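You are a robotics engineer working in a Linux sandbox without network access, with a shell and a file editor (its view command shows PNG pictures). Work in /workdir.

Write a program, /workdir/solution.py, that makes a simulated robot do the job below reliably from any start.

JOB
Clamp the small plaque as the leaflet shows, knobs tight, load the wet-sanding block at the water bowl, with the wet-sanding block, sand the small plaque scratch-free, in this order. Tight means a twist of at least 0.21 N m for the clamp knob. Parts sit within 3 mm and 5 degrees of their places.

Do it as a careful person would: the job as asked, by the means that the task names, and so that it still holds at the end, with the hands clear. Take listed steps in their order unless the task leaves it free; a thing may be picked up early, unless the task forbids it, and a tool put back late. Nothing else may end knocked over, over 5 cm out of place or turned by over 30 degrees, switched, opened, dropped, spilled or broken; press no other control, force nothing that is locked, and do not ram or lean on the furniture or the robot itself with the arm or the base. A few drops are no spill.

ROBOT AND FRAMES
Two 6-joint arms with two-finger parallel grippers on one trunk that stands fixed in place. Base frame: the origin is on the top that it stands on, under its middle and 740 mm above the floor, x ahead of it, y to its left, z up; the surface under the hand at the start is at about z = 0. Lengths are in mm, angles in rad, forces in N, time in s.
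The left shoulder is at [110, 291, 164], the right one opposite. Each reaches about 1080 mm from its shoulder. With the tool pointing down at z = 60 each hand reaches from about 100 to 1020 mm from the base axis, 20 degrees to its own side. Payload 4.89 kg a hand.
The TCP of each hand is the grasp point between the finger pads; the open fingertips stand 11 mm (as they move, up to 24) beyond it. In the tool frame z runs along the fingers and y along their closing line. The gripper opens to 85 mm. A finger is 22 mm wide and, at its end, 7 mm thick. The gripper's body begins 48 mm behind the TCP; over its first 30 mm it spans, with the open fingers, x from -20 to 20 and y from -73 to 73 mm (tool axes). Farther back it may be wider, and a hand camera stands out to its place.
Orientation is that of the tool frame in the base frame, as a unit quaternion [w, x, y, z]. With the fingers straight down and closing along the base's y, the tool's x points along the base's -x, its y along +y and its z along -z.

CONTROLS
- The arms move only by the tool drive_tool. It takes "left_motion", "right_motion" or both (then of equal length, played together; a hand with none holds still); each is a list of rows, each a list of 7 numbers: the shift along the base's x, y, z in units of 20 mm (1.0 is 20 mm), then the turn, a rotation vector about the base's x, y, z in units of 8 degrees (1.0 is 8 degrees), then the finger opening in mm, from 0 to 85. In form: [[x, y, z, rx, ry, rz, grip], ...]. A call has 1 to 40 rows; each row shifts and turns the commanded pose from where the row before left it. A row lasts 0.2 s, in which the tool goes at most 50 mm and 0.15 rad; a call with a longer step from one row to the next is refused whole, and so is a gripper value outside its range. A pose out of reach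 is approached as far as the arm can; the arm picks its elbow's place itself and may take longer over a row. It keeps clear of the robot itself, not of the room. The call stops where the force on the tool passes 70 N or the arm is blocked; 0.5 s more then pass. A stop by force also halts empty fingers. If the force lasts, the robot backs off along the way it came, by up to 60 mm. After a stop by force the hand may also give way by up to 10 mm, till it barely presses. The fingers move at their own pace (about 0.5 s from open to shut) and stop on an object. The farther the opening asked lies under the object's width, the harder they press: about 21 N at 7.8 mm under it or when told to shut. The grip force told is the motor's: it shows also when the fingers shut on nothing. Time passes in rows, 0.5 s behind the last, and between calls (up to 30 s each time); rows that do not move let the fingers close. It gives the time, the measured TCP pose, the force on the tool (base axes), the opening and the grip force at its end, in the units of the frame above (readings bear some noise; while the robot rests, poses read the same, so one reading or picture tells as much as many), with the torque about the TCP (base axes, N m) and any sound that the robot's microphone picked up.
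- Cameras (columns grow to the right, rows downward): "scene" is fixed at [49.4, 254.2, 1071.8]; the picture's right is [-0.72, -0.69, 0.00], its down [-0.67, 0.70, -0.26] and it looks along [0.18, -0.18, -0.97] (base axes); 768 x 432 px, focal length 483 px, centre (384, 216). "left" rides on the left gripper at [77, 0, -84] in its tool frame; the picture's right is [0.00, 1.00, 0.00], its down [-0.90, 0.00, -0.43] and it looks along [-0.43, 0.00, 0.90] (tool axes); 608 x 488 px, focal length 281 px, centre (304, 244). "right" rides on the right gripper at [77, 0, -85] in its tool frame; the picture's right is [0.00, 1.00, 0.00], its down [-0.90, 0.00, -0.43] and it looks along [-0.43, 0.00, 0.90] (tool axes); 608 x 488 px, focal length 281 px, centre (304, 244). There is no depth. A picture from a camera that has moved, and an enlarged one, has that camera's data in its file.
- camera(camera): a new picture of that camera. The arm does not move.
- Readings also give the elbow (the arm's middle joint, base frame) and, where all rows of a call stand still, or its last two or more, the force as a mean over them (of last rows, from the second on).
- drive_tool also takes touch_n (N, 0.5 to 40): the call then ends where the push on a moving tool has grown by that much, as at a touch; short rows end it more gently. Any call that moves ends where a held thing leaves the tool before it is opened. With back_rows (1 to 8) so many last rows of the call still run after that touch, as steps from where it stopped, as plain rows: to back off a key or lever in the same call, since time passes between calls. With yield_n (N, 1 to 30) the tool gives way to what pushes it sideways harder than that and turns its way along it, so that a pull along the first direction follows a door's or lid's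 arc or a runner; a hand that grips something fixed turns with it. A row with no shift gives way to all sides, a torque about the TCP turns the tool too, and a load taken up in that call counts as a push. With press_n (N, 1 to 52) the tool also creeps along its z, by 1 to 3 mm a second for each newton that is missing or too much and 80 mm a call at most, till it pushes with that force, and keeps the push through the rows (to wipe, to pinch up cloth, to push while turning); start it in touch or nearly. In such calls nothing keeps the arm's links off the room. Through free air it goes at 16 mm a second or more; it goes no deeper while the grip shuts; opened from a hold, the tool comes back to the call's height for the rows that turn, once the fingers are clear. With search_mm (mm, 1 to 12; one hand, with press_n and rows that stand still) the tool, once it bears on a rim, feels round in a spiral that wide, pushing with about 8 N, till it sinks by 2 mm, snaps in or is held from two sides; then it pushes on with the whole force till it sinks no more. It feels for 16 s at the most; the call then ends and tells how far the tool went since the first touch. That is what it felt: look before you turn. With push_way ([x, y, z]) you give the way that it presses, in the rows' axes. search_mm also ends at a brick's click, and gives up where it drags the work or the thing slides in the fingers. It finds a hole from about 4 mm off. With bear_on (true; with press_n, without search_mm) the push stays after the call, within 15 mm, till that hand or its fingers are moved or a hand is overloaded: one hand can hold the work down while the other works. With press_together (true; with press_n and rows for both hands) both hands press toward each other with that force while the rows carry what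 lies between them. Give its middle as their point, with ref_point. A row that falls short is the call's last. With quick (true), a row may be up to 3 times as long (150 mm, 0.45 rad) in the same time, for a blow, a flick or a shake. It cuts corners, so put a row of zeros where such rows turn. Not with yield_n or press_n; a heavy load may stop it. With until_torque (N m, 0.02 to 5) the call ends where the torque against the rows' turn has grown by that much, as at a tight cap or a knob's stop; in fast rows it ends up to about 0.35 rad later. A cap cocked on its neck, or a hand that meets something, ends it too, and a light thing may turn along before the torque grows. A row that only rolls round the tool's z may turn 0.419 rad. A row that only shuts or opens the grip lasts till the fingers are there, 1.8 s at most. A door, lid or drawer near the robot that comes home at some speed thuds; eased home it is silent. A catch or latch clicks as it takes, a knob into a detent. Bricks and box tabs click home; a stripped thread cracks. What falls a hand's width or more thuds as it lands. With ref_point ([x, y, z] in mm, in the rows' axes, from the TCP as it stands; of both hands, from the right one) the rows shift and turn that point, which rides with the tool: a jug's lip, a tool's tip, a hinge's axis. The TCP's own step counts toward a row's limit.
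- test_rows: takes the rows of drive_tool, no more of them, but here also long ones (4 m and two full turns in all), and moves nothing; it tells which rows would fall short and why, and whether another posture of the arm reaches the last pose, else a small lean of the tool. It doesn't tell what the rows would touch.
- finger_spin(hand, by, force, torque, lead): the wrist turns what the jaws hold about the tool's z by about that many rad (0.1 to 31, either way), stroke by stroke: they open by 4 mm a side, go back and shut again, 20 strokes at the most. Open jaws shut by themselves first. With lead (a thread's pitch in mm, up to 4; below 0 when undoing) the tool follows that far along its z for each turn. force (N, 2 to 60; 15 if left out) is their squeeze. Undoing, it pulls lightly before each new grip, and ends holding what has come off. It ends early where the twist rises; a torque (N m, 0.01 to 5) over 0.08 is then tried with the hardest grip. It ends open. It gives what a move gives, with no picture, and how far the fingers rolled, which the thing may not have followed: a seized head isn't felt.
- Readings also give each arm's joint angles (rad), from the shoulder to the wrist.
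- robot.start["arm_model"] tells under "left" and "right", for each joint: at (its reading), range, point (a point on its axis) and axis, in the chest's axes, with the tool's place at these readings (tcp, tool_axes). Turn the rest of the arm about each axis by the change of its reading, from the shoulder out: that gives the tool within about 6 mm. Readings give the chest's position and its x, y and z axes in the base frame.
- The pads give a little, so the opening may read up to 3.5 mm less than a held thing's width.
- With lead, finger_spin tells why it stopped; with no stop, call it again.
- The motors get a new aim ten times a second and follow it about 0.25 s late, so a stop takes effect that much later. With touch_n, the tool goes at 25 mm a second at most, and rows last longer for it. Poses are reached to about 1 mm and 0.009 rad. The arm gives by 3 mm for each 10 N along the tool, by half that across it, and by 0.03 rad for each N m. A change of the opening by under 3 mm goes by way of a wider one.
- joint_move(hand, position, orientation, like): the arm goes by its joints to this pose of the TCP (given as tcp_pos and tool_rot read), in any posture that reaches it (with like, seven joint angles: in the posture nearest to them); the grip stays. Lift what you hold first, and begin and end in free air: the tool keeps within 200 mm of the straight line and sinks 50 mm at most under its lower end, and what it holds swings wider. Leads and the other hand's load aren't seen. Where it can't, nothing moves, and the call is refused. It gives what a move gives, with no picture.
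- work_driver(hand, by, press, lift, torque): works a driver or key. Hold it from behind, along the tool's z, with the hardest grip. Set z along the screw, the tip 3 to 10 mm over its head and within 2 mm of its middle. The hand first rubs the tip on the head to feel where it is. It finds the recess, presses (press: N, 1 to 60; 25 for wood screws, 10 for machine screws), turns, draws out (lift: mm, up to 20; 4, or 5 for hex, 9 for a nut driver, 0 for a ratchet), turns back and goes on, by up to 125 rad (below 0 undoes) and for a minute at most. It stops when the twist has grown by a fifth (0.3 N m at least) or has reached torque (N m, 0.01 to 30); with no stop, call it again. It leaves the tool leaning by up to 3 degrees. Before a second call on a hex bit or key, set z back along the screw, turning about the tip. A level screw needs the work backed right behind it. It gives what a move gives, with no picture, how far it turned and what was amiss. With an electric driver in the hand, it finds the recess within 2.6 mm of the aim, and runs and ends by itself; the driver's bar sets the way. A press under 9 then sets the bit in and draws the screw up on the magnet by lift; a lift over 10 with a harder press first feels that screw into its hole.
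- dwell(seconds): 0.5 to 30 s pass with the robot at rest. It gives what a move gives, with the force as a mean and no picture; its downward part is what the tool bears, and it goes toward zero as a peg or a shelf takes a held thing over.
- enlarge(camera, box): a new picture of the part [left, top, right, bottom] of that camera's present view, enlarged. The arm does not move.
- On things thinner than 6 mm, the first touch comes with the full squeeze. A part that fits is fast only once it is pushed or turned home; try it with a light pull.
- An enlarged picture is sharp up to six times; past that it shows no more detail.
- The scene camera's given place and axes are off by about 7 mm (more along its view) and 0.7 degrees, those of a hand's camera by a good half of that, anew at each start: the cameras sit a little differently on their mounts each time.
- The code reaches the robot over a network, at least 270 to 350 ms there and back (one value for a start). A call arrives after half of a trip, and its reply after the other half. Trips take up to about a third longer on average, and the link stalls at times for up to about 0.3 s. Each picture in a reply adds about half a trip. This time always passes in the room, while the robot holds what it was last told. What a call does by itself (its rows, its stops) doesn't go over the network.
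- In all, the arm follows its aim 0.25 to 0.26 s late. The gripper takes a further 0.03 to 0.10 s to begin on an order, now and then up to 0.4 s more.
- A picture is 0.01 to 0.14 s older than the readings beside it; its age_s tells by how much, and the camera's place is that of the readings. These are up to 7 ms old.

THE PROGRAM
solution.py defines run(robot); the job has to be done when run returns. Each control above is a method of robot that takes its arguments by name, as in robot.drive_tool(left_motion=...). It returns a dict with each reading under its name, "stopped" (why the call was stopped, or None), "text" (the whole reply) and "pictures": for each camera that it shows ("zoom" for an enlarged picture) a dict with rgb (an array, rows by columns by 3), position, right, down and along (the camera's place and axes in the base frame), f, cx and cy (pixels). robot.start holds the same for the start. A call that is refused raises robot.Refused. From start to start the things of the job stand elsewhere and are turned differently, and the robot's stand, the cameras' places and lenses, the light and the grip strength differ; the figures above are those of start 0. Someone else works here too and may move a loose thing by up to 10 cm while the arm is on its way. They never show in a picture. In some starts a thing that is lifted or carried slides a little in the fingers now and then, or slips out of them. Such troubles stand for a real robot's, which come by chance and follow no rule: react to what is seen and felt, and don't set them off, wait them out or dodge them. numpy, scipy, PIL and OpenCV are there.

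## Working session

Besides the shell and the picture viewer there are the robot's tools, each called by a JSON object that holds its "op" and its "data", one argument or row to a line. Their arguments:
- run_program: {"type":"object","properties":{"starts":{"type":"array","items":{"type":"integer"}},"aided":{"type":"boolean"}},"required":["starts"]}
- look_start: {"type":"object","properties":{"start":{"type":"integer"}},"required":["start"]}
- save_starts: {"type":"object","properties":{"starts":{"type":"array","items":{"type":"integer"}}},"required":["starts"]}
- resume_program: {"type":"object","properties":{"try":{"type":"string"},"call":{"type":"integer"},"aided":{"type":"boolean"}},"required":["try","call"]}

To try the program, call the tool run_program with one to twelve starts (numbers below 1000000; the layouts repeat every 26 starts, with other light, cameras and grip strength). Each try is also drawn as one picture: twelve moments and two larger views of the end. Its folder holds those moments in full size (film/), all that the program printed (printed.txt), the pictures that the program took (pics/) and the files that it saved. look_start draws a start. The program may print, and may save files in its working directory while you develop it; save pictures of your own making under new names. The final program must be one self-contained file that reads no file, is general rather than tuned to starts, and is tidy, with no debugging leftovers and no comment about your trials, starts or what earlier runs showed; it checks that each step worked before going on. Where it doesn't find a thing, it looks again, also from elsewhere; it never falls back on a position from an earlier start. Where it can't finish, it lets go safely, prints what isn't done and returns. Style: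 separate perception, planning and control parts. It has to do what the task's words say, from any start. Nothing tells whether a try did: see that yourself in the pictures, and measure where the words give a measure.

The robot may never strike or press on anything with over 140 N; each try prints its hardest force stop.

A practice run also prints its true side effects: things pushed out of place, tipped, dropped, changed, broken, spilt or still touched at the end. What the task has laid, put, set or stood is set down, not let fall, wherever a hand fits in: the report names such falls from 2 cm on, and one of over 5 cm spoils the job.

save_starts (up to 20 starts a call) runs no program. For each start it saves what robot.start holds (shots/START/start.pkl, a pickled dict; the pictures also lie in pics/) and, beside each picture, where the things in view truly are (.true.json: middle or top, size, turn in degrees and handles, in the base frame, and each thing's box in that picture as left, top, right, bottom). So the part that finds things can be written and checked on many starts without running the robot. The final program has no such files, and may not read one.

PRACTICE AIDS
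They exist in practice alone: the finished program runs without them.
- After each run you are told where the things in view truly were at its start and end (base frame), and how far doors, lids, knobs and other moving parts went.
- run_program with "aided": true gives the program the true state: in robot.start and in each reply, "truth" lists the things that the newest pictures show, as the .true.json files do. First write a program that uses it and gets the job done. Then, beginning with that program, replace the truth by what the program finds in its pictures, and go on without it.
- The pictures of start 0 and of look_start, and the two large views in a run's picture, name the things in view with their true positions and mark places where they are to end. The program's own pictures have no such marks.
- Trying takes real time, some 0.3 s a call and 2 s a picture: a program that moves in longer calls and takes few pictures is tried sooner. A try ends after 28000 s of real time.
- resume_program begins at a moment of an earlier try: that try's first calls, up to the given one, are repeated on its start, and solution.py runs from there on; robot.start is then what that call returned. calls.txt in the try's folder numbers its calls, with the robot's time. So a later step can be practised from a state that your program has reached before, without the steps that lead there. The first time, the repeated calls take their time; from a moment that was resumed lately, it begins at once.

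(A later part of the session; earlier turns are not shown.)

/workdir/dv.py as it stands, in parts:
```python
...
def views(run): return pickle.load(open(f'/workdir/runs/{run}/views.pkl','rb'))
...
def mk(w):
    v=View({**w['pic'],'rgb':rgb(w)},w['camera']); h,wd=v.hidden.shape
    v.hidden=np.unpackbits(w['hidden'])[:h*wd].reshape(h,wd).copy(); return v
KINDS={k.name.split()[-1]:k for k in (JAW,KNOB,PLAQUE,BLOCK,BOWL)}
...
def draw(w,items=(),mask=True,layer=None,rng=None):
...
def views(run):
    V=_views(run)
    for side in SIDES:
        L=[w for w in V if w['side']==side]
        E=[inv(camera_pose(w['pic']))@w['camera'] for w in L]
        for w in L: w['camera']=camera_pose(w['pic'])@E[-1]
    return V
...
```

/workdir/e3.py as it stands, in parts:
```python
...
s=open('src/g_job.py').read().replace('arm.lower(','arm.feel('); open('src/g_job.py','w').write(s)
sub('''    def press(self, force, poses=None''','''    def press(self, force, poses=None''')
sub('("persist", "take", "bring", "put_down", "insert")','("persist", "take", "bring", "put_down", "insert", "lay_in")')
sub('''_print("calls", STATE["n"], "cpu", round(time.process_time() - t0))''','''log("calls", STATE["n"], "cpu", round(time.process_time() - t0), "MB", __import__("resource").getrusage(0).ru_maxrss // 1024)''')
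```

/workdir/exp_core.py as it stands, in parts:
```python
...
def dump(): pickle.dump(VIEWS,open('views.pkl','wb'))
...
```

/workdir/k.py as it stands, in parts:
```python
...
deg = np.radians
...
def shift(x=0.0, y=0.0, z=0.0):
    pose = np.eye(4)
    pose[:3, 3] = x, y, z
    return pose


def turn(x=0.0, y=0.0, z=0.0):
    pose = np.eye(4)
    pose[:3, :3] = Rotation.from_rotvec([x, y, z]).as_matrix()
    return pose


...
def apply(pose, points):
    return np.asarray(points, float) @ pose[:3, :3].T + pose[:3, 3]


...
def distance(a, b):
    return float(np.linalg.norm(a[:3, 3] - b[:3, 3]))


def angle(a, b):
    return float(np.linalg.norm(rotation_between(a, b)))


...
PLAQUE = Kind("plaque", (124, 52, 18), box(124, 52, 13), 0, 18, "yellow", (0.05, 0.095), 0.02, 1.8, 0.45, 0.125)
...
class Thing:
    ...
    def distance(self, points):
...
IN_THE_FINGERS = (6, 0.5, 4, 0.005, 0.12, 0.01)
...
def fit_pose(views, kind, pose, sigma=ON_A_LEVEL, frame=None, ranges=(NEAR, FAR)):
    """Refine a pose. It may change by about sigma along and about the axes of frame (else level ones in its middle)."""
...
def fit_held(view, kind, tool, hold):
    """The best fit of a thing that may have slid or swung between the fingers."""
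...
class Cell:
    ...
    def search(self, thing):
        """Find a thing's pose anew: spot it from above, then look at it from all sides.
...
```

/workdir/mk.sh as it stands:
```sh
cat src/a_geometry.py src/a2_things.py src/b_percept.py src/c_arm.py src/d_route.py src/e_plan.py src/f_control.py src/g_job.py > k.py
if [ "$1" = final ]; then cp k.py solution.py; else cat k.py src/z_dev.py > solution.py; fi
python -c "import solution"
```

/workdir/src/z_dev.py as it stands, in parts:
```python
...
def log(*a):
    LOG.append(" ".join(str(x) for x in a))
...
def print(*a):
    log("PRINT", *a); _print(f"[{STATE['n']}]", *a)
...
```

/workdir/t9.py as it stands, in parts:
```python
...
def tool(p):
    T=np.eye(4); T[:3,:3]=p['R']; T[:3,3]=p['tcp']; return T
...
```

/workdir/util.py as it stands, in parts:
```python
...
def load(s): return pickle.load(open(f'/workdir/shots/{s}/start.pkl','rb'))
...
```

```bash
cd /workdir; cat > t44.py <<'E'
from dv import *
ims=[]
for run,n in (('035_start42',211),('037_start100037',541)):
    w={w['n']:w for w in views(run)}[n]; v=mk(w); tool=w['tool']; hold=w['hold']
    for aside,out,swing in itertools.product((0,),(0,8),deg([0,-7,7,-15,15])):
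        f=fit_pose([v],PLAQUE,tool@shift(aside,0,out)@turn(y=swing)@hold,IN_THE_FINGERS,tool)
        print(run,aside,out,round(np.degrees(swing)),f'{f.seen:.2f} {f.support:.2f}',np.degrees(angle(f.pose,tool@hold)).round(1),distance(f.pose,tool@hold).round(1))
    f=fit_held(v,PLAQUE,tool,hold)
    ims.append(np.hstack([draw(w,[(PLAQUE,tool@hold)]),draw(w,[(PLAQUE,f.pose)]),draw(w,[],layer='yellow',rng=(0,0.2))]))
cv2.imwrite('v/s.png',np.vstack(ims))
E
python t44.py; python - <<'E'
import glob,re
import numpy as np
n=0
for f in sorted(glob.glob('/workdir/runs/*/log.txt')):
    if int(f.split('/')[3][:3])<22: continue
    for l in open(f):
        m=re.search(r"check_hold plaque .* -> \(\S*\|\S*\|([-\d.]+),([-\d.]+)\) seen ([\d.]+) sup ([\d.]+) true \[.*?\] \S+ (\d+)",l)
        if m:
            n+=1
            if abs(abs(float(m[2]))-float(m[5]))>3.5: print(f.split('/')[3],l[23:150])
print(n)
E
```

```text
035_start41  (161.6,-139.5,71.8|90.1|-0.2,-0.2) -> (162.5,-126.3,43.8|89.9|-0.7,-32.2) seen 0.90 sup 0.46 true [162.0, -139.0, 78.0] 90.0 3
035_start42  (293.8,104.3,72.3|90.4|0.2,-0.3) -> (293.8,102.2,78.5|90.9|0.4,9.4) seen 0.43 sup 0.95 true [294.0, 103.0, 81.0] -90.0 0 mid [
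035_start42  (238.5,356.6,68.5|7.3|0.6,-0.1) -> (239.6,356.6,65.1|7.0|0.7,-4.3) seen 0.37 sup 1.00 true [239.0, 357.0, 72.0] -173.0 9 mid [
037_start100037  (139.2,-141.1,75.2|90.2|-0.4,0.0) -> (138.1,-139.3,90.2|89.1|-0.6,13.6) seen 0.39 sup 0.72 true [139.0, -140.0, 84.0] 90.0 1 m
037_start34  (294.3,153.2,71.8|89.8|0.0,0.1) -> (293.7,153.6,73.7|89.6|0.1,-4.2) seen 0.33 sup 0.88 true [294.0, 153.0, 81.0] 90.0 0 mid [2
111Traceback (most recent call last):
  File "/workdir/t44.py", line 7, in <module>
    print(run,aside,out,round(np.degrees(swing)),f'{f.seen:.2f} {f.support:.2f}',np.degrees(angle(f.pose,tool@hold)).round(1),distance(f.pose,tool@hold).round(1))
                                                                                                                              ^^^^^^^^^^^^^^^^^^^^^^^^^^^^^^^^
AttributeError: 'float' object has no attribute 'round'
```

View /workdir/v/s.png

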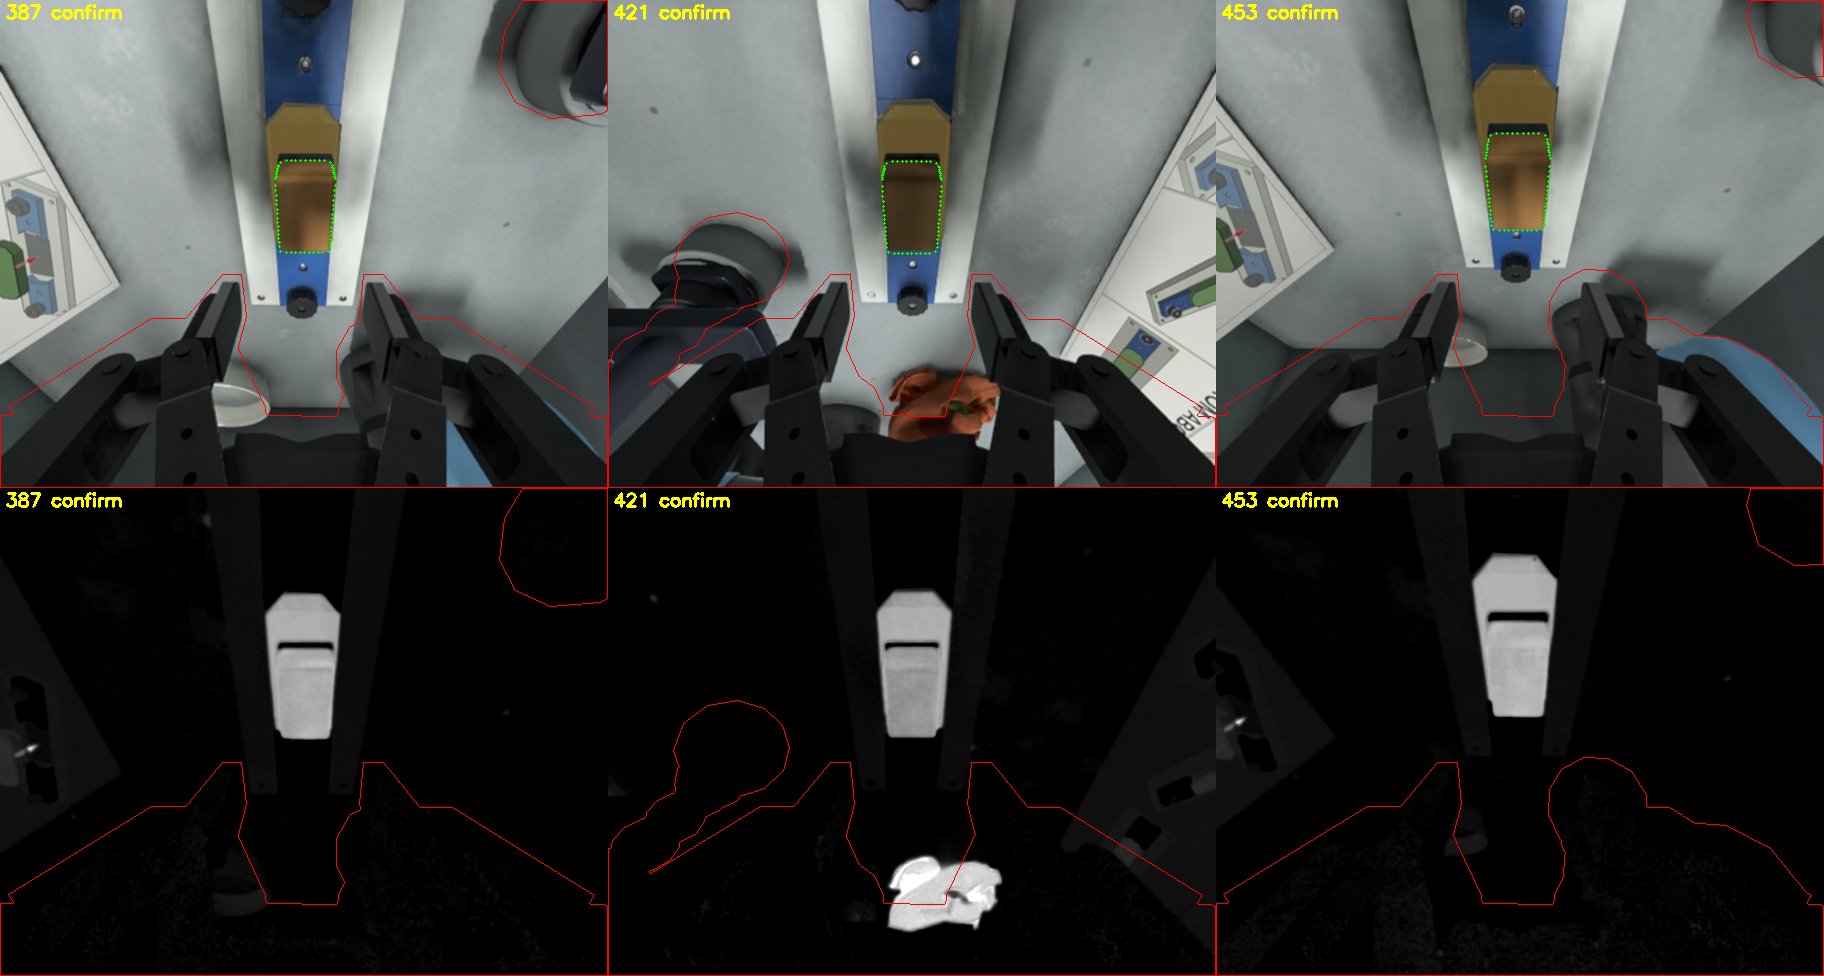

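```bash
cd /workdir; sed -i 's/distance(f.pose,tool@hold).round(1)/round(distance(f.pose,tool@hold),1)/' t44.py; python t44.py
```

```text
035_start42 0 0 0 0.48 0.83 0.7 0.5
035_start42 0 0 -7 0.43 0.95 9.7 6.5
035_start42 0 0 7 0.48 0.83 0.7 0.5
035_start42 0 0 -15 0.43 0.95 9.8 6.6
035_start42 0 0 15 0.48 0.83 0.6 0.5
035_start42 0 8 0 0.48 0.90 0.6 0.5
035_start42 0 8 -7 0.48 0.83 0.8 0.5
035_start42 0 8 7 0.55 0.96 0.5 0.5
035_start42 0 8 -15 0.56 0.91 0.5 0.4
035_start42 0 8 15 0.48 0.83 0.7 0.4
037_start100037 0 0 0 0.48 0.56 1.0 1.7
037_start100037 0 0 -7 0.50 0.52 3.5 4.2
037_start100037 0 0 7 0.48 0.54 1.0 1.6
037_start100037 0 0 -15 0.39 0.72 13.6 15.1
037_start100037 0 0 15 0.48 0.56 1.0 1.8
037_start100037 0 8 0 0.48 0.54 0.8 0.8
037_start100037 0 8 -7 0.48 0.52 0.6 0.6
037_start100037 0 8 7 0.48 0.56 0.8 0.8
037_start100037 0 8 -15 0.41 0.68 13.6 15.2
037_start100037 0 8 15 0.48 0.35 4.5 9.3
```

View /workdir/v/s.png

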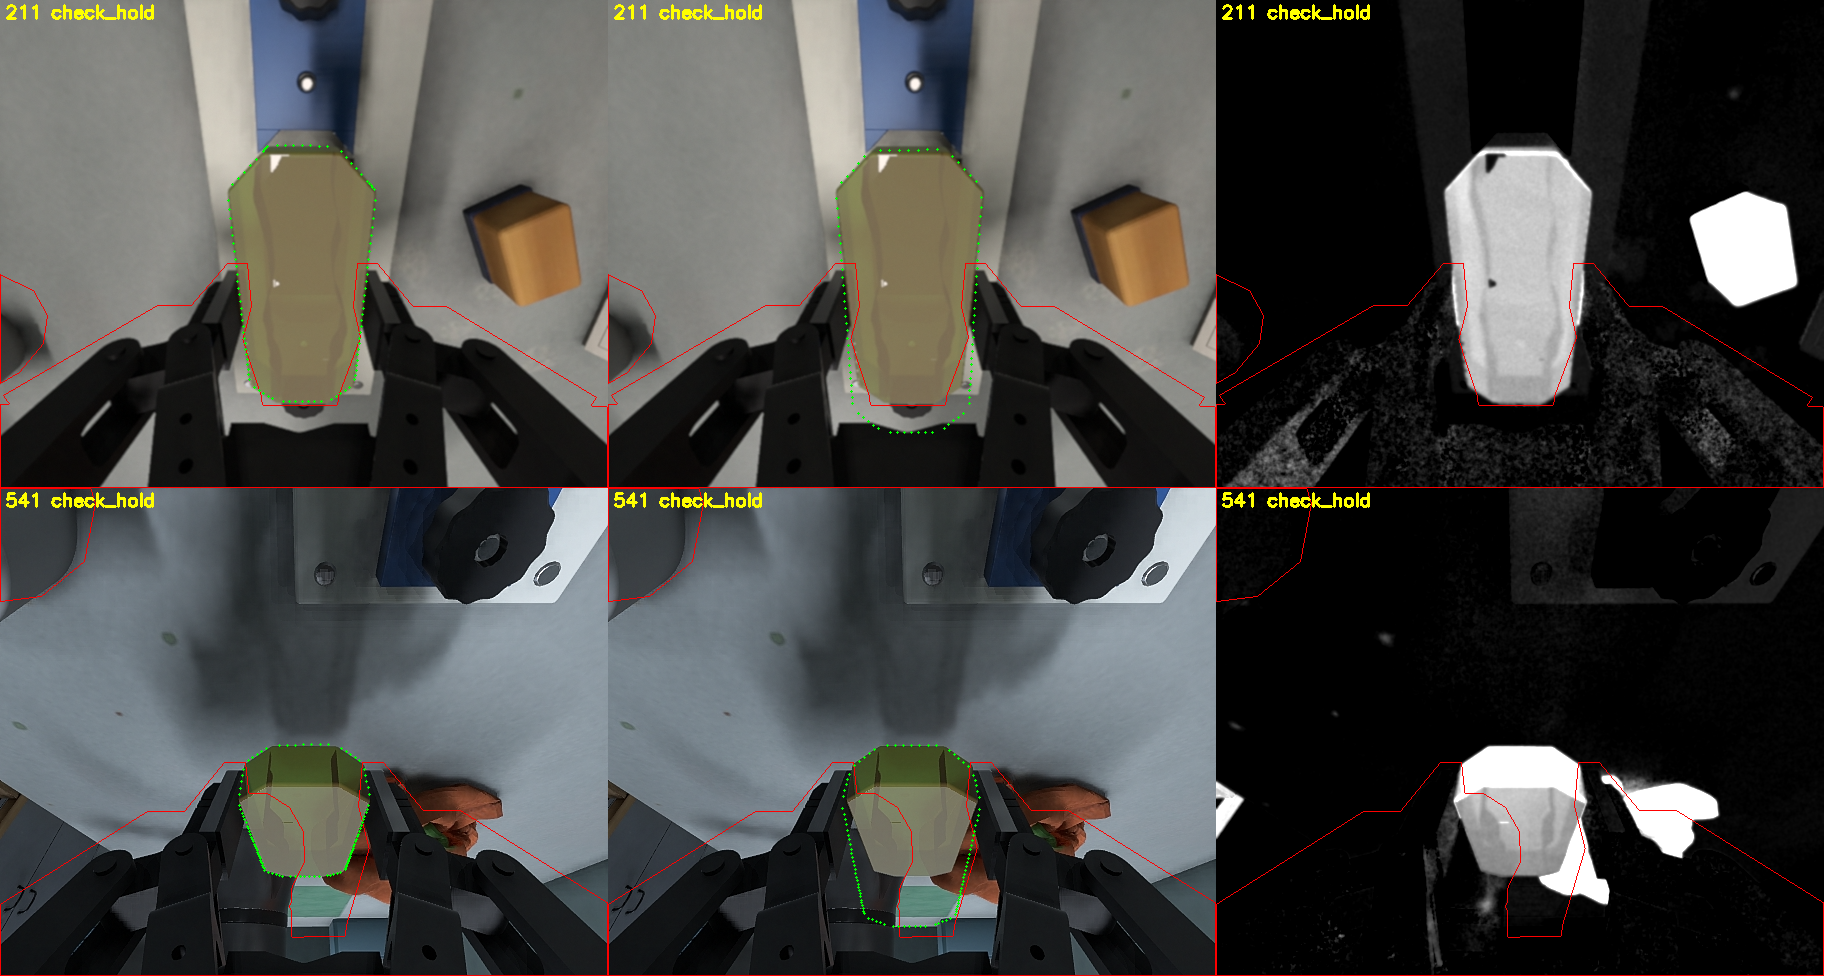

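```bash
cd /workdir; cat > t45.py <<'E'
from dv import *
from multiprocessing import Pool
def one(f):
    out=[]
    for w in pickle.load(open(f,'rb')):
        if w['by']!='check_hold' or not w['truth']: continue
        kind=KINDS[w['held'].split()[-1]]; v=mk(w); tool,hold=w['tool'],w['hold']
        T=[t for t in w['truth'] if t['name'].split()[-1]==kind.name.split()[-1]]
        mid=lambda p: apply(p,[0,0,kind.size[2]/2])
        if not T: continue
        t=min(T,key=lambda t:np.linalg.norm(mid(tool@hold)-t['centre']))
        if np.linalg.norm(mid(tool@hold)-t['centre'])>45: continue
        err=lambda p:(np.linalg.norm(mid(p)-t['centre']),abs(np.degrees(np.arccos(np.clip(p[2,2],-1,1)))-t.get('tilt',0)))
        fits=[]
        for aside,o,swing in itertools.product((0,-9,9),(0,8),deg([0,-7,7,-15,15])):
            fits.append(fit_pose([v],kind,tool@shift(aside,0,o)@turn(y=swing)@hold,IN_THE_FINGERS,tool))
            if fits[0].good and fits[0].support>=0.85: break
        out.append((f.split('/')[1],w['n'],kind.name,err(tool@hold),[(x.seen,x.support,*err(x.pose),np.degrees(angle(x.pose,tool@hold)),distance(x.pose,tool@hold)) for x in fits]))
    return out
if __name__=='__main__':
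    F=[f for f in sorted(glob.glob('runs/*/views.pkl')) if int(f[5:8])>=22]
    with Pool(5) as p: R=sum(p.map(one,F,1),[])
    pickle.dump(R,open('v/held.pkl','wb')); print(len(R))
E
time python t45.py; cat > t46.py <<'E'
import pickle,numpy as np
R=pickle.load(open('v/held.pkl','rb'))
good=lambda x,s=0.7:x[0]>=0.3 and x[1]>=s
merit=lambda x:x[1]*x[0]**.5
def A(F):
    for i,x in enumerate(F):
        if good(x,0.85): F=F[:i+1]; break
    b=max(F,key=merit); return b if good(b) else None
def B(F,s=0.7):
    b=max(F,key=merit); return b if good(b,s) else None
def D(F):
    G=[x for x in F if good(x,0.8)] or [x for x in F[:1] if good(x)]
    return max(G,key=merit) if G else None
print(sum(len(r[4])>1 for r in R),'of',len(R),'need more than one fit')
for name,fn in (('now',A),('all',B),('all .8',lambda F:B(F,.8)),('D',D)):
    bad=[]
    for run,n,k,e0,F in R:
        b=fn(F); e=b[2:4] if b else e0
        if e[0]>4 or e[1]>5: bad.append(f"{run[:3]}/{run[9:]}:{n} {k.split()[-1]} {e[0]:.0f}mm {e[1]:.0f}d{'' if b else '*'}")
    print(name,len(bad),'; '.join(bad),'\n')
E
python t46.py
```

```text
826
34 of 826 need more than one fit
now 35 023/43:201 jaw 5mm 3d; 023/43:224 jaw 7mm 3d; 023/43:233 jaw 7mm 4d; 023/43:252 jaw 8mm 3d; 023/43:269 jaw 4mm 4d; 023/46:197 knob 6mm 179d; 023/46:215 knob 7mm 180d; 023/46:233 knob 7mm 178d; 023/46:252 knob 6mm 175d; 023/46:271 knob 7mm 180d; 023/46:286 knob 6mm 178d; 023/46:310 knob 6mm 179d; 023/46:328 knob 7mm 180d; 023/46:348 knob 6mm 178d; 023/46:381 knob 8mm 80d; 026/100009:339 knob 7mm 170d; 026/100009:440 knob 0mm 7d; 027/100020:472 knob 5mm 1d; 027/100037:469 knob 7mm 3d; 027/500003:182 knob 1mm 6d; 027/500003:463 knob 4mm 171d; 027/500003:1200 knob 8mm 120d; 027/500003:1417 knob 10mm 123d; 027/500003:1661 knob 4mm 117d; 027/500003:1702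 knob 8mm 177d; 027/500003:1717 knob 8mm 180d; 028/100009:351 knob 2mm 7d; 028/100020:499 knob 5mm 0d; 028/500033:211 knob 5mm 1d; 028/500033:483 block 5mm 1d; 029/100020:247 knob 13mm 20d; 035/42:211 plaque 6mm 9d; 035/53:165 jaw 1mm 178d; 036/400013:223 jaw 11mm 11d; 037/100037:541 plaque 15mm 13d 

all 36 023/43:201 jaw 5mm 3d; 023/43:224 jaw 7mm 3d; 023/43:233 jaw 7mm 4d; 023/43:252 jaw 8mm 3d; 023/43:269 jaw 4mm 4d; 023/46:197 knob 6mm 179d; 023/46:215 knob 7mm 180d; 023/46:233 knob 7mm 178d; 023/46:252 knob 6mm 175d; 023/46:271 knob 7mm 180d; 023/46:286 knob 6mm 178d; 023/46:310 knob 6mm 179d; 023/46:328 knob 7mm 180d; 023/46:348 knob 6mm 178d; 023/46:381 knob 8mm 80d; 024/100002:529 knob 7mm 7d; 026/100009:339 knob 7mm 170d; 026/100009:440 knob 0mm 7d; 027/100020:472 knob 5mm 1d; 027/100037:469 knob 7mm 3d; 027/100037:504 knob 32mm 37d; 027/500003:182 knob 1mm 6d; 027/500003:463 knob 5mm 177d; 027/500003:1200 knob 8mm 120d; 027/500003:1417 knob 10mm 123d; 027/500003:1661 knob 4mm 117d; 027/500003:1702 knob 8mm 177d; 027/500003:1717 knob 8mm 180d; 028/100009:351 knob 2mm 7d; 028/100020:499 knob 5mm 0d; 028/500033:211 knob 5mm 1d; 028/500033:483 block 18mm 1d; 029/100020:247 knob 9mm 16d; 035/53:165 jaw 1mm 178d; 036/400013:223 jaw 11mm 11d; 037/100037:541 plaque 15mm 13d 

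all .8 36 023/43:201 jaw 5mm 3d; 023/43:224 jaw 7mm 3d; 023/43:233 jaw 7mm 4d*; 023/43:242 jaw 7mm 0d*; 023/43:249 jaw 8mm 1d*; 023/43:252 jaw 8mm 3d; 023/43:269 jaw 4mm 4d; 023/46:197 knob 6mm 179d; 023/46:215 knob 7mm 180d; 023/46:233 knob 7mm 178d; 023/46:252 knob 6mm 175d; 023/46:271 knob 7mm 180d; 023/46:286 knob 6mm 178d; 023/46:310 knob 6mm 179d; 023/46:328 knob 7mm 180d; 023/46:348 knob 6mm 178d; 023/46:381 knob 8mm 80d; 024/100002:529 knob 7mm 7d; 026/100009:339 knob 7mm 170d; 026/100009:440 knob 0mm 7d; 027/100020:472 knob 5mm 1d; 027/100037:469 knob 7mm 3d; 027/500003:182 knob 1mm 6d; 027/500003:463 knob 5mm 177d; 027/500003:1200 knob 8mm 120d; 027/500003:1417 knob 10mm 123d; 027/500003:1661 knob 4mm 117d; 027/500003:1702 knob 8mm 177d; 027/500003:1717 knob 8mm 180d; 028/100009:351 knob 2mm 7d; 028/100020:499 knob 5mm 0d; 028/500033:211 knob 5mm 1d; 028/500033:483 block 18mm 1d; 029/100020:247 knob 9mm 16d; 035/53:165 jaw 1mm 178d; 036/400013:223 jaw 11mm 11d 

D 35 023/43:201 jaw 5mm 3d; 023/43:224 jaw 7mm 3d; 023/43:242 jaw 5mm 2d; 023/43:249 jaw 4mm 2d; 023/43:252 jaw 8mm 3d; 023/43:269 jaw 4mm 4d; 023/46:197 knob 6mm 179d; 023/46:215 knob 7mm 180d; 023/46:233 knob 7mm 178d; 023/46:252 knob 6mm 175d; 023/46:271 knob 7mm 180d; 023/46:286 knob 6mm 178d; 023/46:310 knob 6mm 179d; 023/46:328 knob 7mm 180d; 023/46:348 knob 6mm 178d; 023/46:381 knob 8mm 80d; 024/100002:529 knob 7mm 7d; 026/100009:339 knob 7mm 170d; 026/100009:440 knob 0mm 7d; 027/100020:472 knob 5mm 1d; 027/100037:469 knob 7mm 3d; 027/500003:182 knob 1mm 6d; 027/500003:463 knob 5mm 177d; 027/500003:1200 knob 8mm 120d; 027/500003:1417 knob 10mm 123d; 027/500003:1661 knob 4mm 117d; 027/500003:1702 knob 8mm 177d; 027/500003:1717 knob 8mm 180d; 028/100009:351 knob 2mm 7d; 028/100020:499 knob 5mm 0d;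 028/500033:211 knob 5mm 1d; 028/500033:483 block 18mm 1d; 029/100020:247 knob 9mm 16d; 035/53:165 jaw 1mm 178d; 036/400013:223 jaw 11mm 11d 

real	1m8.765s
user	1m54.816s
sys	0m4.157s
```

```bash
cd /workdir && sh mk.sh final && wc solution.py && awk 'length>120' solution.py | wc -l && python -m pyflakes solution.py 2>&1 | head; grep -n -i -E "truth|debug|trial|start [0-9]|open\(|imwrite|pickle|TODO" solution.py | head -30; ls
```

```text
 1937 11522 91667 solution.py
0
python3.13: No module named pyflakes
595:        trials = [fit_pose(views, kind, flat(x, y, level, yaw) @ resting, ranges=[VERY_FAR]) for yaw in yaws]
596:        fits += sorted(trials, key=worth)[-4 // len(kind.ups):]
cal0.npy
cal1.npy
dv.py
e1.py
e10.py
e11.py
e2.py
e3.py
e4.py
e5.py
e6.py
e7.py
e8.py
e9.py
ed.py
exp_core.py
fin.py
final_030.py
k.py
kl.sh
layouts.py
lg.sh
meas.py
meas2.py
meas3.py
mk.sh
pics
runs
shape.py
shots
solution.py
src
src_bak1
src_bak2
start0
t1.py
t10.py
t11.py
t12.py
t2.py
t21.py
t22.py
t23.py
t24.py
t25.py
t26.py
t27.py
t28.py
t29.py
t3.py
t30.py
t31.py
t32.py
t33.py
t34.py
t35.py
t36.py
t37.py
t38.py
t39.py
t4.py
t40.py
t41.py
t42.py
t43.py
t44.py
t45.py
t46.py
t5.py
t6.py
t7.py
t8.py
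t9.py
t_surv.py
t_survey.py
util.py
v
```

```bash
cd /workdir && cp solution.py final_038.py && sed -n 1,420p solution.py
```

```text
"""Clamp the plaque in the wet-sanding jig, wet the block and sand the plaque clear.

Lengths are in mm, angles in rad. A pose is a 4 x 4 matrix in the base frame.
The parts of this file: geometry, perception, planning, control, the job.
"""
import contextlib
import functools
import itertools
from dataclasses import dataclass, field, replace

import cv2
import numpy as np
from scipy.spatial.transform import Rotation

# ----------------------------------------------------------------------------
# Geometry
# ----------------------------------------------------------------------------

SIDES = ("right", "left")
UP = np.array([0.0, 0.0, 1.0])
DOWN = np.diag([-1.0, 1.0, -1.0, 1.0])
deg = np.radians
inv = np.linalg.inv


class Setback(Exception):
    """A step did not work; it may be tried again."""


class Slip(Setback):
    """A held thing has left the fingers."""


class Failure(Exception):
    """The job cannot be finished."""


def shift(x=0.0, y=0.0, z=0.0):
    pose = np.eye(4)
    pose[:3, 3] = x, y, z
    return pose


def turn(x=0.0, y=0.0, z=0.0):
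    pose = np.eye(4)
    pose[:3, :3] = Rotation.from_rotvec([x, y, z]).as_matrix()
    return pose


def twist(step):
    """The pose for six numbers: a shift and a rotation vector."""
    return shift(*step[:3]) @ turn(*step[3:])


def flat(x, y, z=0.0, yaw=0.0):
    """A level pose."""
    return shift(x, y, z) @ turn(z=yaw)


def raised(pose, by):
    return shift(z=by) @ pose


def yaw_of(pose):
    return np.arctan2(pose[1, 0], pose[0, 0])


def wrap(angle):
    return (angle + np.pi) % (2 * np.pi) - np.pi


def apply(pose, points):
    return np.asarray(points, float) @ pose[:3, :3].T + pose[:3, 3]


def rotation_between(start, goal):
    return Rotation.from_matrix(goal[:3, :3] @ start[:3, :3].T).as_rotvec()


def distance(a, b):
    return float(np.linalg.norm(a[:3, 3] - b[:3, 3]))


def angle(a, b):
    return float(np.linalg.norm(rotation_between(a, b)))


def unit(vectors):
    return vectors / np.maximum(np.linalg.norm(vectors, axis=-1, keepdims=True), 1e-9)


def line(start, goal, stride):
    """Poses on the straight way from start to goal, at most stride apart."""
    way, spin = goal[:3, 3] - start[:3, 3], rotation_between(start, goal)
    count = int(np.ceil(max(np.linalg.norm(way) / stride, np.linalg.norm(spin) / 0.1, 1)))
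    return [shift(*(start[:3, 3] + t * way)) @ turn(*(t * spin)) @ shift(*-start[:3, 3]) @ start
            for t in np.arange(1, count + 1) / count]


def circle(radius, count):
    angles = np.arange(count) * 2 * np.pi / count
    return radius * np.stack([np.cos(angles), np.sin(angles)], 1)


def box(length, width, corner=0.0):
    """A rectangle's outline, anticlockwise, with its corners cut off."""
    a, b = length / 2, width / 2
    half = [(a, corner - b), (a, b - corner), (a - corner, b), (corner - a, b)] if corner else [(a, -b), (a, b)]
    return np.array(half + [(-x, -y) for x, y in half])


def prism(outline, low, high):
    """The lower, then the upper corners of an upright prism."""
    return np.array([(x, y, z) for z in (low, high) for x, y in outline], float)


# ----------------------------------------------------------------------------
# The things of the job
# ----------------------------------------------------------------------------

@dataclass(eq=False)
class Kind:
    """A kind of thing. Its frame lies in the middle of its underside, x along its length."""
    name: str
    size: tuple            # length, width and height overall
    outline: np.ndarray    # of the body that shows in pictures ...
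    low: float             # ... which reaches from this height ...
    high: float            # ... to this one
    layer: str             # the picture's layer in which that body stands out
    levels: tuple          # that layer's value where it is surely not, and where it surely is
    contrast: float        # the weakest edge that counts
    slack: float           # how far a true edge may lie from the outline
    least_match: float     # the poorest template match that is worth a closer look
    reddest: float = 1.0   # what is redder than this is something else
    round: bool = False
    shades: tuple = ()            # of its layer, above one of which it stands alone; else midway between the levels
    least_support: float = 0.7    # the share of its visible outline that has to show as an edge
    foot: np.ndarray = None       # the corners of a dark part under the body
    ups: tuple = ((0, 0, 1),)     # the directions in its frame that may point up when it is at rest

    def __post_init__(self):
        self.middle = (self.low + self.high) / 2 * UP
        self.hull = prism(self.outline, 0, self.size[2])
        if self.foot is not None:
            self.hull = np.concatenate([prism(self.outline, self.low, self.size[2]), self.foot])
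        lows, highs = np.split(prism(self.outline, self.low, self.high), 2)
        faces = unit(np.cross(lows - np.roll(lows, 1, 0), UP))
        samples = []
        for k, face in enumerate(faces):
            for start, end, other in ((highs[k - 1], highs[k], UP), (lows[k - 1], lows[k], -UP),
                                      (lows[k - 1], highs[k - 1], faces[k - 1])):
                length = np.linalg.norm(end - start)
                points = np.linspace(start, end, max(int(length / 3.5), int(length > 0)) + 2)[1:-1]
                samples += [(point, unit(end - start), face, other) for point in points]
        self.edges = np.array(samples)

    def silhouette(self, eye):
        """Points on the edges that bound the body as seen from eye, with the edges' ways and outward normals."""
        points, ways, one, two = np.moveaxis(self.edges, 1, 0)
        chosen = (((eye - points) * one).sum(1) > 0) != (((eye - points) * two).sum(1) > 0)
        return points[chosen], ways[chosen], (one + two)[chosen]

    def lowest(self, pose):
        return apply(pose, self.hull)[:, 2].min()

    def resting(self, up):
        """The pose on the table, over the origin, in which a direction of the thing's frame points up."""
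        axis = unit(np.cross(up, UP)) if abs(up[2]) < 0.999 else np.array([0.0, 1.0, 0.0])
        pose = turn(*(axis * np.arccos(np.clip(up[2], -1, 1)))) @ shift(*-self.middle)
        return raised(pose, -self.lowest(pose))


JAW_OUTLINE = np.array([(45, -26), (45, 26), (-45, 26), (-33.3, 14.2), (-33.3, -14.2), (-45, -26)])
JAW = Kind("jig jaw", (91, 52, 12), JAW_OUTLINE, 0.5, 12.4, "blue", (0.08, 0.18), 0.04, 1.2, 0.5)
KNOB = Kind("clamp knob", (32, 32, 20), circle(15.9, 36), 6.2, 19.8, "dark", (0.08, 0.24), 0.04, 1.5, 0.55, 0.07,
            round=True, shades=(0, 0.15, 0.3, 0.45, 0.6, 0.75), least_support=0.85, foot=prism(circle(9, 12), 0, 6),
            ups=((0, 0, 1), (0, 0, -1), (1, 0, 0), (0.65, 0, 0.76)))
PLAQUE = Kind("plaque", (124, 52, 18), box(124, 52, 13), 0, 18, "yellow", (0.05, 0.095), 0.02, 1.8, 0.45, 0.125)
BLOCK = Kind("sanding block", (62, 40, 42), box(59, 37.2, 2), 13, 41, "orange", (0.17, 0.27), 0.05, 2.0, 0.6,
             foot=prism(box(62, 40), 0, 13), ups=((0, 0, 1), (0, 0, -1), (1, 0, 0), (0, 1, 0)))
BOWL = Kind("water bowl", (141, 141, 45), circle(70.5, 60), 45, 45, "light", (-0.02, 0.02), 0.04, 2.5, 0.35, 0.1, True)
JIG = Kind("jig", (310, 120, 16), box(96, 56), 16.4, 16.4, "dark", (0.2, 0.45), 0.12, 0.8, 0.8, 0.1)
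STUD = replace(KNOB, name="stud", size=(8, 8, 46))

JAW_HOLE = 27.5      # of the stud's hole, along a jaw
JAW_FORK = -39.0     # of the middle between the fork's slanting faces, along a jaw
STUD_AT = 124.0      # of the studs, along the jig
THREAD_PITCH = 1.25
THREAD_LENGTH = 7.6  # by which a knob goes down from where its thread takes
THREAD_ANGLE = 2 * np.pi * THREAD_LENGTH / THREAD_PITCH
BOWL_FLOOR, BOWL_WALL = 5.0, 12.0


@dataclass(eq=False)
class Thing:
    """A thing of the job, as it was last seen or felt."""
    kind: Kind
    pose: np.ndarray
    loose: bool = True
    home: np.ndarray = None    # where it lay when it was first gripped
    fumbles: int = 0           # attempts to take it since it was last moved

    @property
    def middle(self):
        return apply(self.pose, self.kind.middle)

    @property
    def upright(self):
        return self.pose[2, 2] > (0.995 if self.kind.round else 0.87)

    def distance(self, points):
        size = np.array(self.kind.size, float)
        beyond = np.abs(apply(inv(self.pose @ shift(z=size[2] / 2)), points))
        if self.kind.round:
            beyond[..., 0], beyond[..., 1] = np.hypot(beyond[..., 0], beyond[..., 1]), 0
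        beyond -= size / 2
        if self.kind is BOWL:
            beyond[..., 0] = np.maximum(beyond[..., 0], -beyond[..., 0] - BOWL_WALL)
        return np.linalg.norm(np.maximum(beyond, 0), axis=-1) + np.minimum(beyond.max(-1), 0)

    def corners(self):
        return apply(self.pose, self.kind.hull)


@dataclass
class Leaflet:
    """The leaflet's stand: a wedge whose frame lies in the middle of its front foot, x to the back."""
    pose: np.ndarray
    doubt: float    # how much farther it may reach to each side
    WIDTH, DEPTH, HEIGHT, LEAN = 420.0, 193.0, 265.0, deg(30)

    def distance(self, points):
        x, y, z = np.moveaxis(apply(inv(self.pose), points), -1, 0)
        return np.max([z * np.sin(self.LEAN) - x * np.cos(self.LEAN), x - self.DEPTH, z - self.HEIGHT,
                       np.abs(y) - self.WIDTH / 2 - self.doubt], axis=0)

    def corners(self):
        section = [(4, 0), (self.HEIGHT * np.tan(self.LEAN), self.HEIGHT), (self.DEPTH, 0)]
        return apply(self.pose, [(x, y, z) for x, z in section for y in (-self.WIDTH / 2, self.WIDTH / 2)])


# ----------------------------------------------------------------------------
# Perception
# ----------------------------------------------------------------------------

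LAYERS = {
    "colour": lambda r, g, b: np.stack([r, g, b], -1),
    "light": lambda r, g, b: np.log((r + g + b) / 3 + 0.1),
    "dark": lambda r, g, b: -np.log(np.max([r, g, b], axis=0) + 0.25),
    "blue": lambda r, g, b: (b - r) / (b + r + 0.2),
    "yellow": lambda r, g, b: np.maximum((r + g - 2 * b) / (r + g + 2 * b + 0.2), -0.02),
    "orange": lambda r, g, b: np.maximum((r - b) / (r + b + 0.2), 0.0),
    "red": lambda r, g, b: (r - g) / (r + g + 0.1)}


class View:
    """A picture with its camera's pose, balanced so that the table is about 1 in each colour."""

    def __init__(self, picture, camera):
        self.camera = camera
        self.focal = float(picture["f"])
        self.centre = np.array([picture["cx"], picture["cy"]], float) - 0.5
        rgb = np.asarray(picture["rgb"], np.float32)[..., :3]
        self.rgb = cv2.GaussianBlur(rgb, (0, 0), 0.7) / table_colour(rgb)
        self.hidden, self.ruled_out = np.zeros((2, *rgb.shape[:2]), np.uint8)

    def features(self):
        grey = np.clip(150 * (self.rgb.mean(2) + 0.1), 0, 255).astype(np.uint8)
        spots, marks = cv2.SIFT_create(contrastThreshold=0.015).detectAndCompute(grey, 1 - self.hidden)
        return np.array([spot.pt for spot in spots]).reshape(-1, 2), marks

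    def pixels(self, local):
        """The pixels of points that are given in the camera's frame."""
        return self.centre + self.focal * local[..., :2] / np.maximum(local[..., 2:], 1.0)

    def project(self, points):
        return self.pixels(apply(inv(self.camera), points))

    def rays(self, pixels):
        local = np.concatenate([(pixels - self.centre) / self.focal, np.ones((len(pixels), 1))], 1)
        return unit(local @ self.camera[:3, :3].T)

    def sample(self, layer, pixels, skip=0):
        """A layer's values at a grid of pixels; NaN outside the picture, where it is hidden and in the mask skip."""
        u, v = (np.clip(pixels[..., k], -9, 9999).astype(np.float32) for k in (0, 1))
        values = LAYERS[layer](*np.moveaxis(cv2.remap(self.rgb, u, v, cv2.INTER_LINEAR), -1, 0))
        values[cv2.remap(self.hidden | skip, u, v, cv2.INTER_NEAREST, borderValue=1) > 0] = np.nan
        return values

    def plan(self, layer, xs, ys, z, frame=np.eye(4), skip=0):
        """A layer as it would look from straight above, on a level at height z; rows run along y."""
        x, y = np.meshgrid(xs, ys)
        return self.sample(layer, self.project(apply(frame, np.stack([x, y, np.full_like(x, z)], -1))), skip)

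    def paint(self, mask, points):
        """Fill the picture of a convex body in a mask."""
        local = apply(inv(self.camera), points)
        pairs = [(a, b) for a in local[local[:, 2] >= 10] for b in local[local[:, 2] < 10]]
        cuts = [a + (b - a) * (10 - a[2]) / (b[2] - a[2]) for a, b in pairs]
        local = np.array([*local[local[:, 2] >= 10], *cuts])
        if len(local) > 2:
            corners = np.clip(self.pixels(local), -2e4, 2e4).round().astype(np.int32)
            cv2.fillConvexPoly(mask, cv2.convexHull(corners), 1)

    def hide(self, points):
        """Mark a body that stands in front of the things."""
        self.paint(self.hidden, points)

    def rule_out(self, points):
        """Mark a body in whose picture no thing is to be looked for."""
        self.paint(self.ruled_out, points)

    def hide_spheres(self, spheres):
        for *centre, radius in spheres:
            sight = unit(centre - self.camera[:3, 3])
            side = unit(np.cross(sight, [0.3, 0.5, 0.8]))
            self.hide(centre + circle(1.08 * radius, 12) @ np.array([side, np.cross(sight, side)]))


def camera_pose(picture):
    pose = np.eye(4)
    axes = np.array([picture[key] for key in ("right", "down", "along")], float).T
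    pose[:3, :3] = Rotation.from_matrix(axes).as_matrix()
    pose[:3, 3] = picture["position"]
    return pose


def table_colour(rgb):
    """The colour of the plain, light surfaces that fill most of a picture."""
    pixels = rgb[::4, ::4].reshape(-1, 3) + 1
    grey = pixels.mean(1)
    plain = np.ptp(pixels, axis=1) < 0.42 * grey
    light = grey > 0.45 * np.percentile(grey, 90)
    chosen = pixels[plain & light] if (plain & light).sum() > 200 else pixels
    shade = np.median(chosen / chosen.mean(1, keepdims=True), axis=0)
    return (shade * np.median(chosen.mean(1))).astype(np.float32)


@dataclass
class Fit:
    """A pose found in pictures: the share of the outline that is in sight, and of that, the share that fits."""
    kind: Kind
    pose: np.ndarray
    seen: float
    support: float

    @property
    def good(self):
        return self.seen >= 0.3 and self.support >= 0.7

    @property
    def sure(self):
        return self.seen >= 0.4 and self.support >= self.kind.least_support

    @property
    def merit(self):
        return self.support * np.sqrt(self.seen)


def find_edges(view, kind, local, reach):
    """Search across a kind's silhouette, posed at local in the camera's frame, for the edge in the picture."""
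    eye = inv(local)[:3, 3]
    points, ways, normals = kind.silhouette(eye)
    pixels = view.pixels(apply(local, points))
    along = unit(view.pixels(apply(local, points + 0.1 * ways)) - pixels)
    across = np.stack([along[:, 1], -along[:, 0]], 1)
    outward = view.pixels(apply(local, points + 0.1 * normals)) - pixels
    across *= np.sign((across * outward).sum(1, keepdims=True))
    scale = view.focal / max(local[2, 3], 40.0)
    span = np.ceil(max(reach * scale, 2.0)) + 1
    steps = np.arange(-span, span + 0.1, 0.5)
    profile = view.sample(kind.layer, pixels[:, None] + across[:, None] * steps[:, None])
    visible = np.isfinite(profile[:, np.abs(steps) <= 2]).all(1)
    if kind.foot is not None and unit(eye)[2] < 0.5:
        foot = cv2.convexHull(view.pixels(apply(local, kind.foot)).astype(np.float32))
        visible &= [cv2.pointPolygonTest(foot, tuple(pixel), False) < 0 for pixel in pixels]
    drop, steps = np.nan_to_num(profile[:, :-4] - profile[:, 4:]), steps[2:-2]
    best = (drop * (1 - 0.3 * np.abs(steps) / span)).argmax(1)
    strength = drop[np.arange(len(best)), best]
    weight = np.clip(drop - 0.6 * strength[:, None], 0, None) * (np.abs(steps - steps[best, None]) <= 2)
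    offset = (weight * steps).sum(1) / np.maximum(weight.sum(1), 1e-9)
    found = visible & (strength > kind.contrast)
    pixels = sharpen(view, pixels + across * offset[:, None], across)
    return Edges(points[found], pixels[found], across[found], visible.sum(), len(points), max(1.0, kind.slack * scale))


def sharpen(view, pixels, across):
    """Move edge points to where the colours of both sides are mixed half and half."""
    steps = np.arange(-3, 3.1, 0.5)
    colours = view.sample("colour", pixels[:, None] + across[:, None] * steps[:, None])
    step = colours[:, :1] - colours[:, -1:]
    share = ((colours - colours[:, -1:]) * step).sum(-1) / ((step ** 2).sum(-1) + 1e-4)
    offset = np.nan_to_num(0.5 * (np.clip(share, 0, 1) - 0.5).sum(1))
    return pixels + across * np.clip(offset, -1.5, 1.5)[:, None]


@dataclass
class Edges:
    """Points of a silhouette with the pixels at which the picture shows an edge for them."""
    points: np.ndarray
    pixels: np.ndarray
    across: np.ndarray
    visible: int
    total: int
    tolerance: float

    def misses(self, view, local):
        return ((view.pixels(apply(local, self.points)) - self.pixels) * self.across).sum(1)


def align(views, kind, seen_as, sigma, reaches):
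    """Adjust parameters, each with a prior of zero and sigma, till the outline lies on the pictures' edges.

    seen_as(parameters) gives the thing's pose in each view's camera frame.
    """
    sigma = np.asarray(sigma, float)
    scaled = np.zeros(np.count_nonzero(sigma))
    spread = np.diag(sigma)[:, sigma > 0]
```

```bash
cd /workdir && cat > unused.py <<'EOF'
import ast,re,collections
src=open('solution.py').read()
t=ast.parse(src)
defs=[]
for n in ast.walk(t):
    if isinstance(n,(ast.FunctionDef,ast.ClassDef)): defs.append(n.name)
for n in t.body:
    if isinstance(n,ast.Assign):
        for x in n.targets:
            for y in ast.walk(x):
                if isinstance(y,ast.Name): defs.append(y.id)
    if isinstance(n,(ast.Import,ast.ImportFrom)):
        for a in n.names: defs.append((a.asname or a.name).split('.')[0])
words=collections.Counter(re.findall(r'[A-Za-z_][A-Za-z_0-9]*',src))
print([d for d in set(defs) if words[d]<2])
EOF
python unused.py
```

```text
['__post_init__']
```

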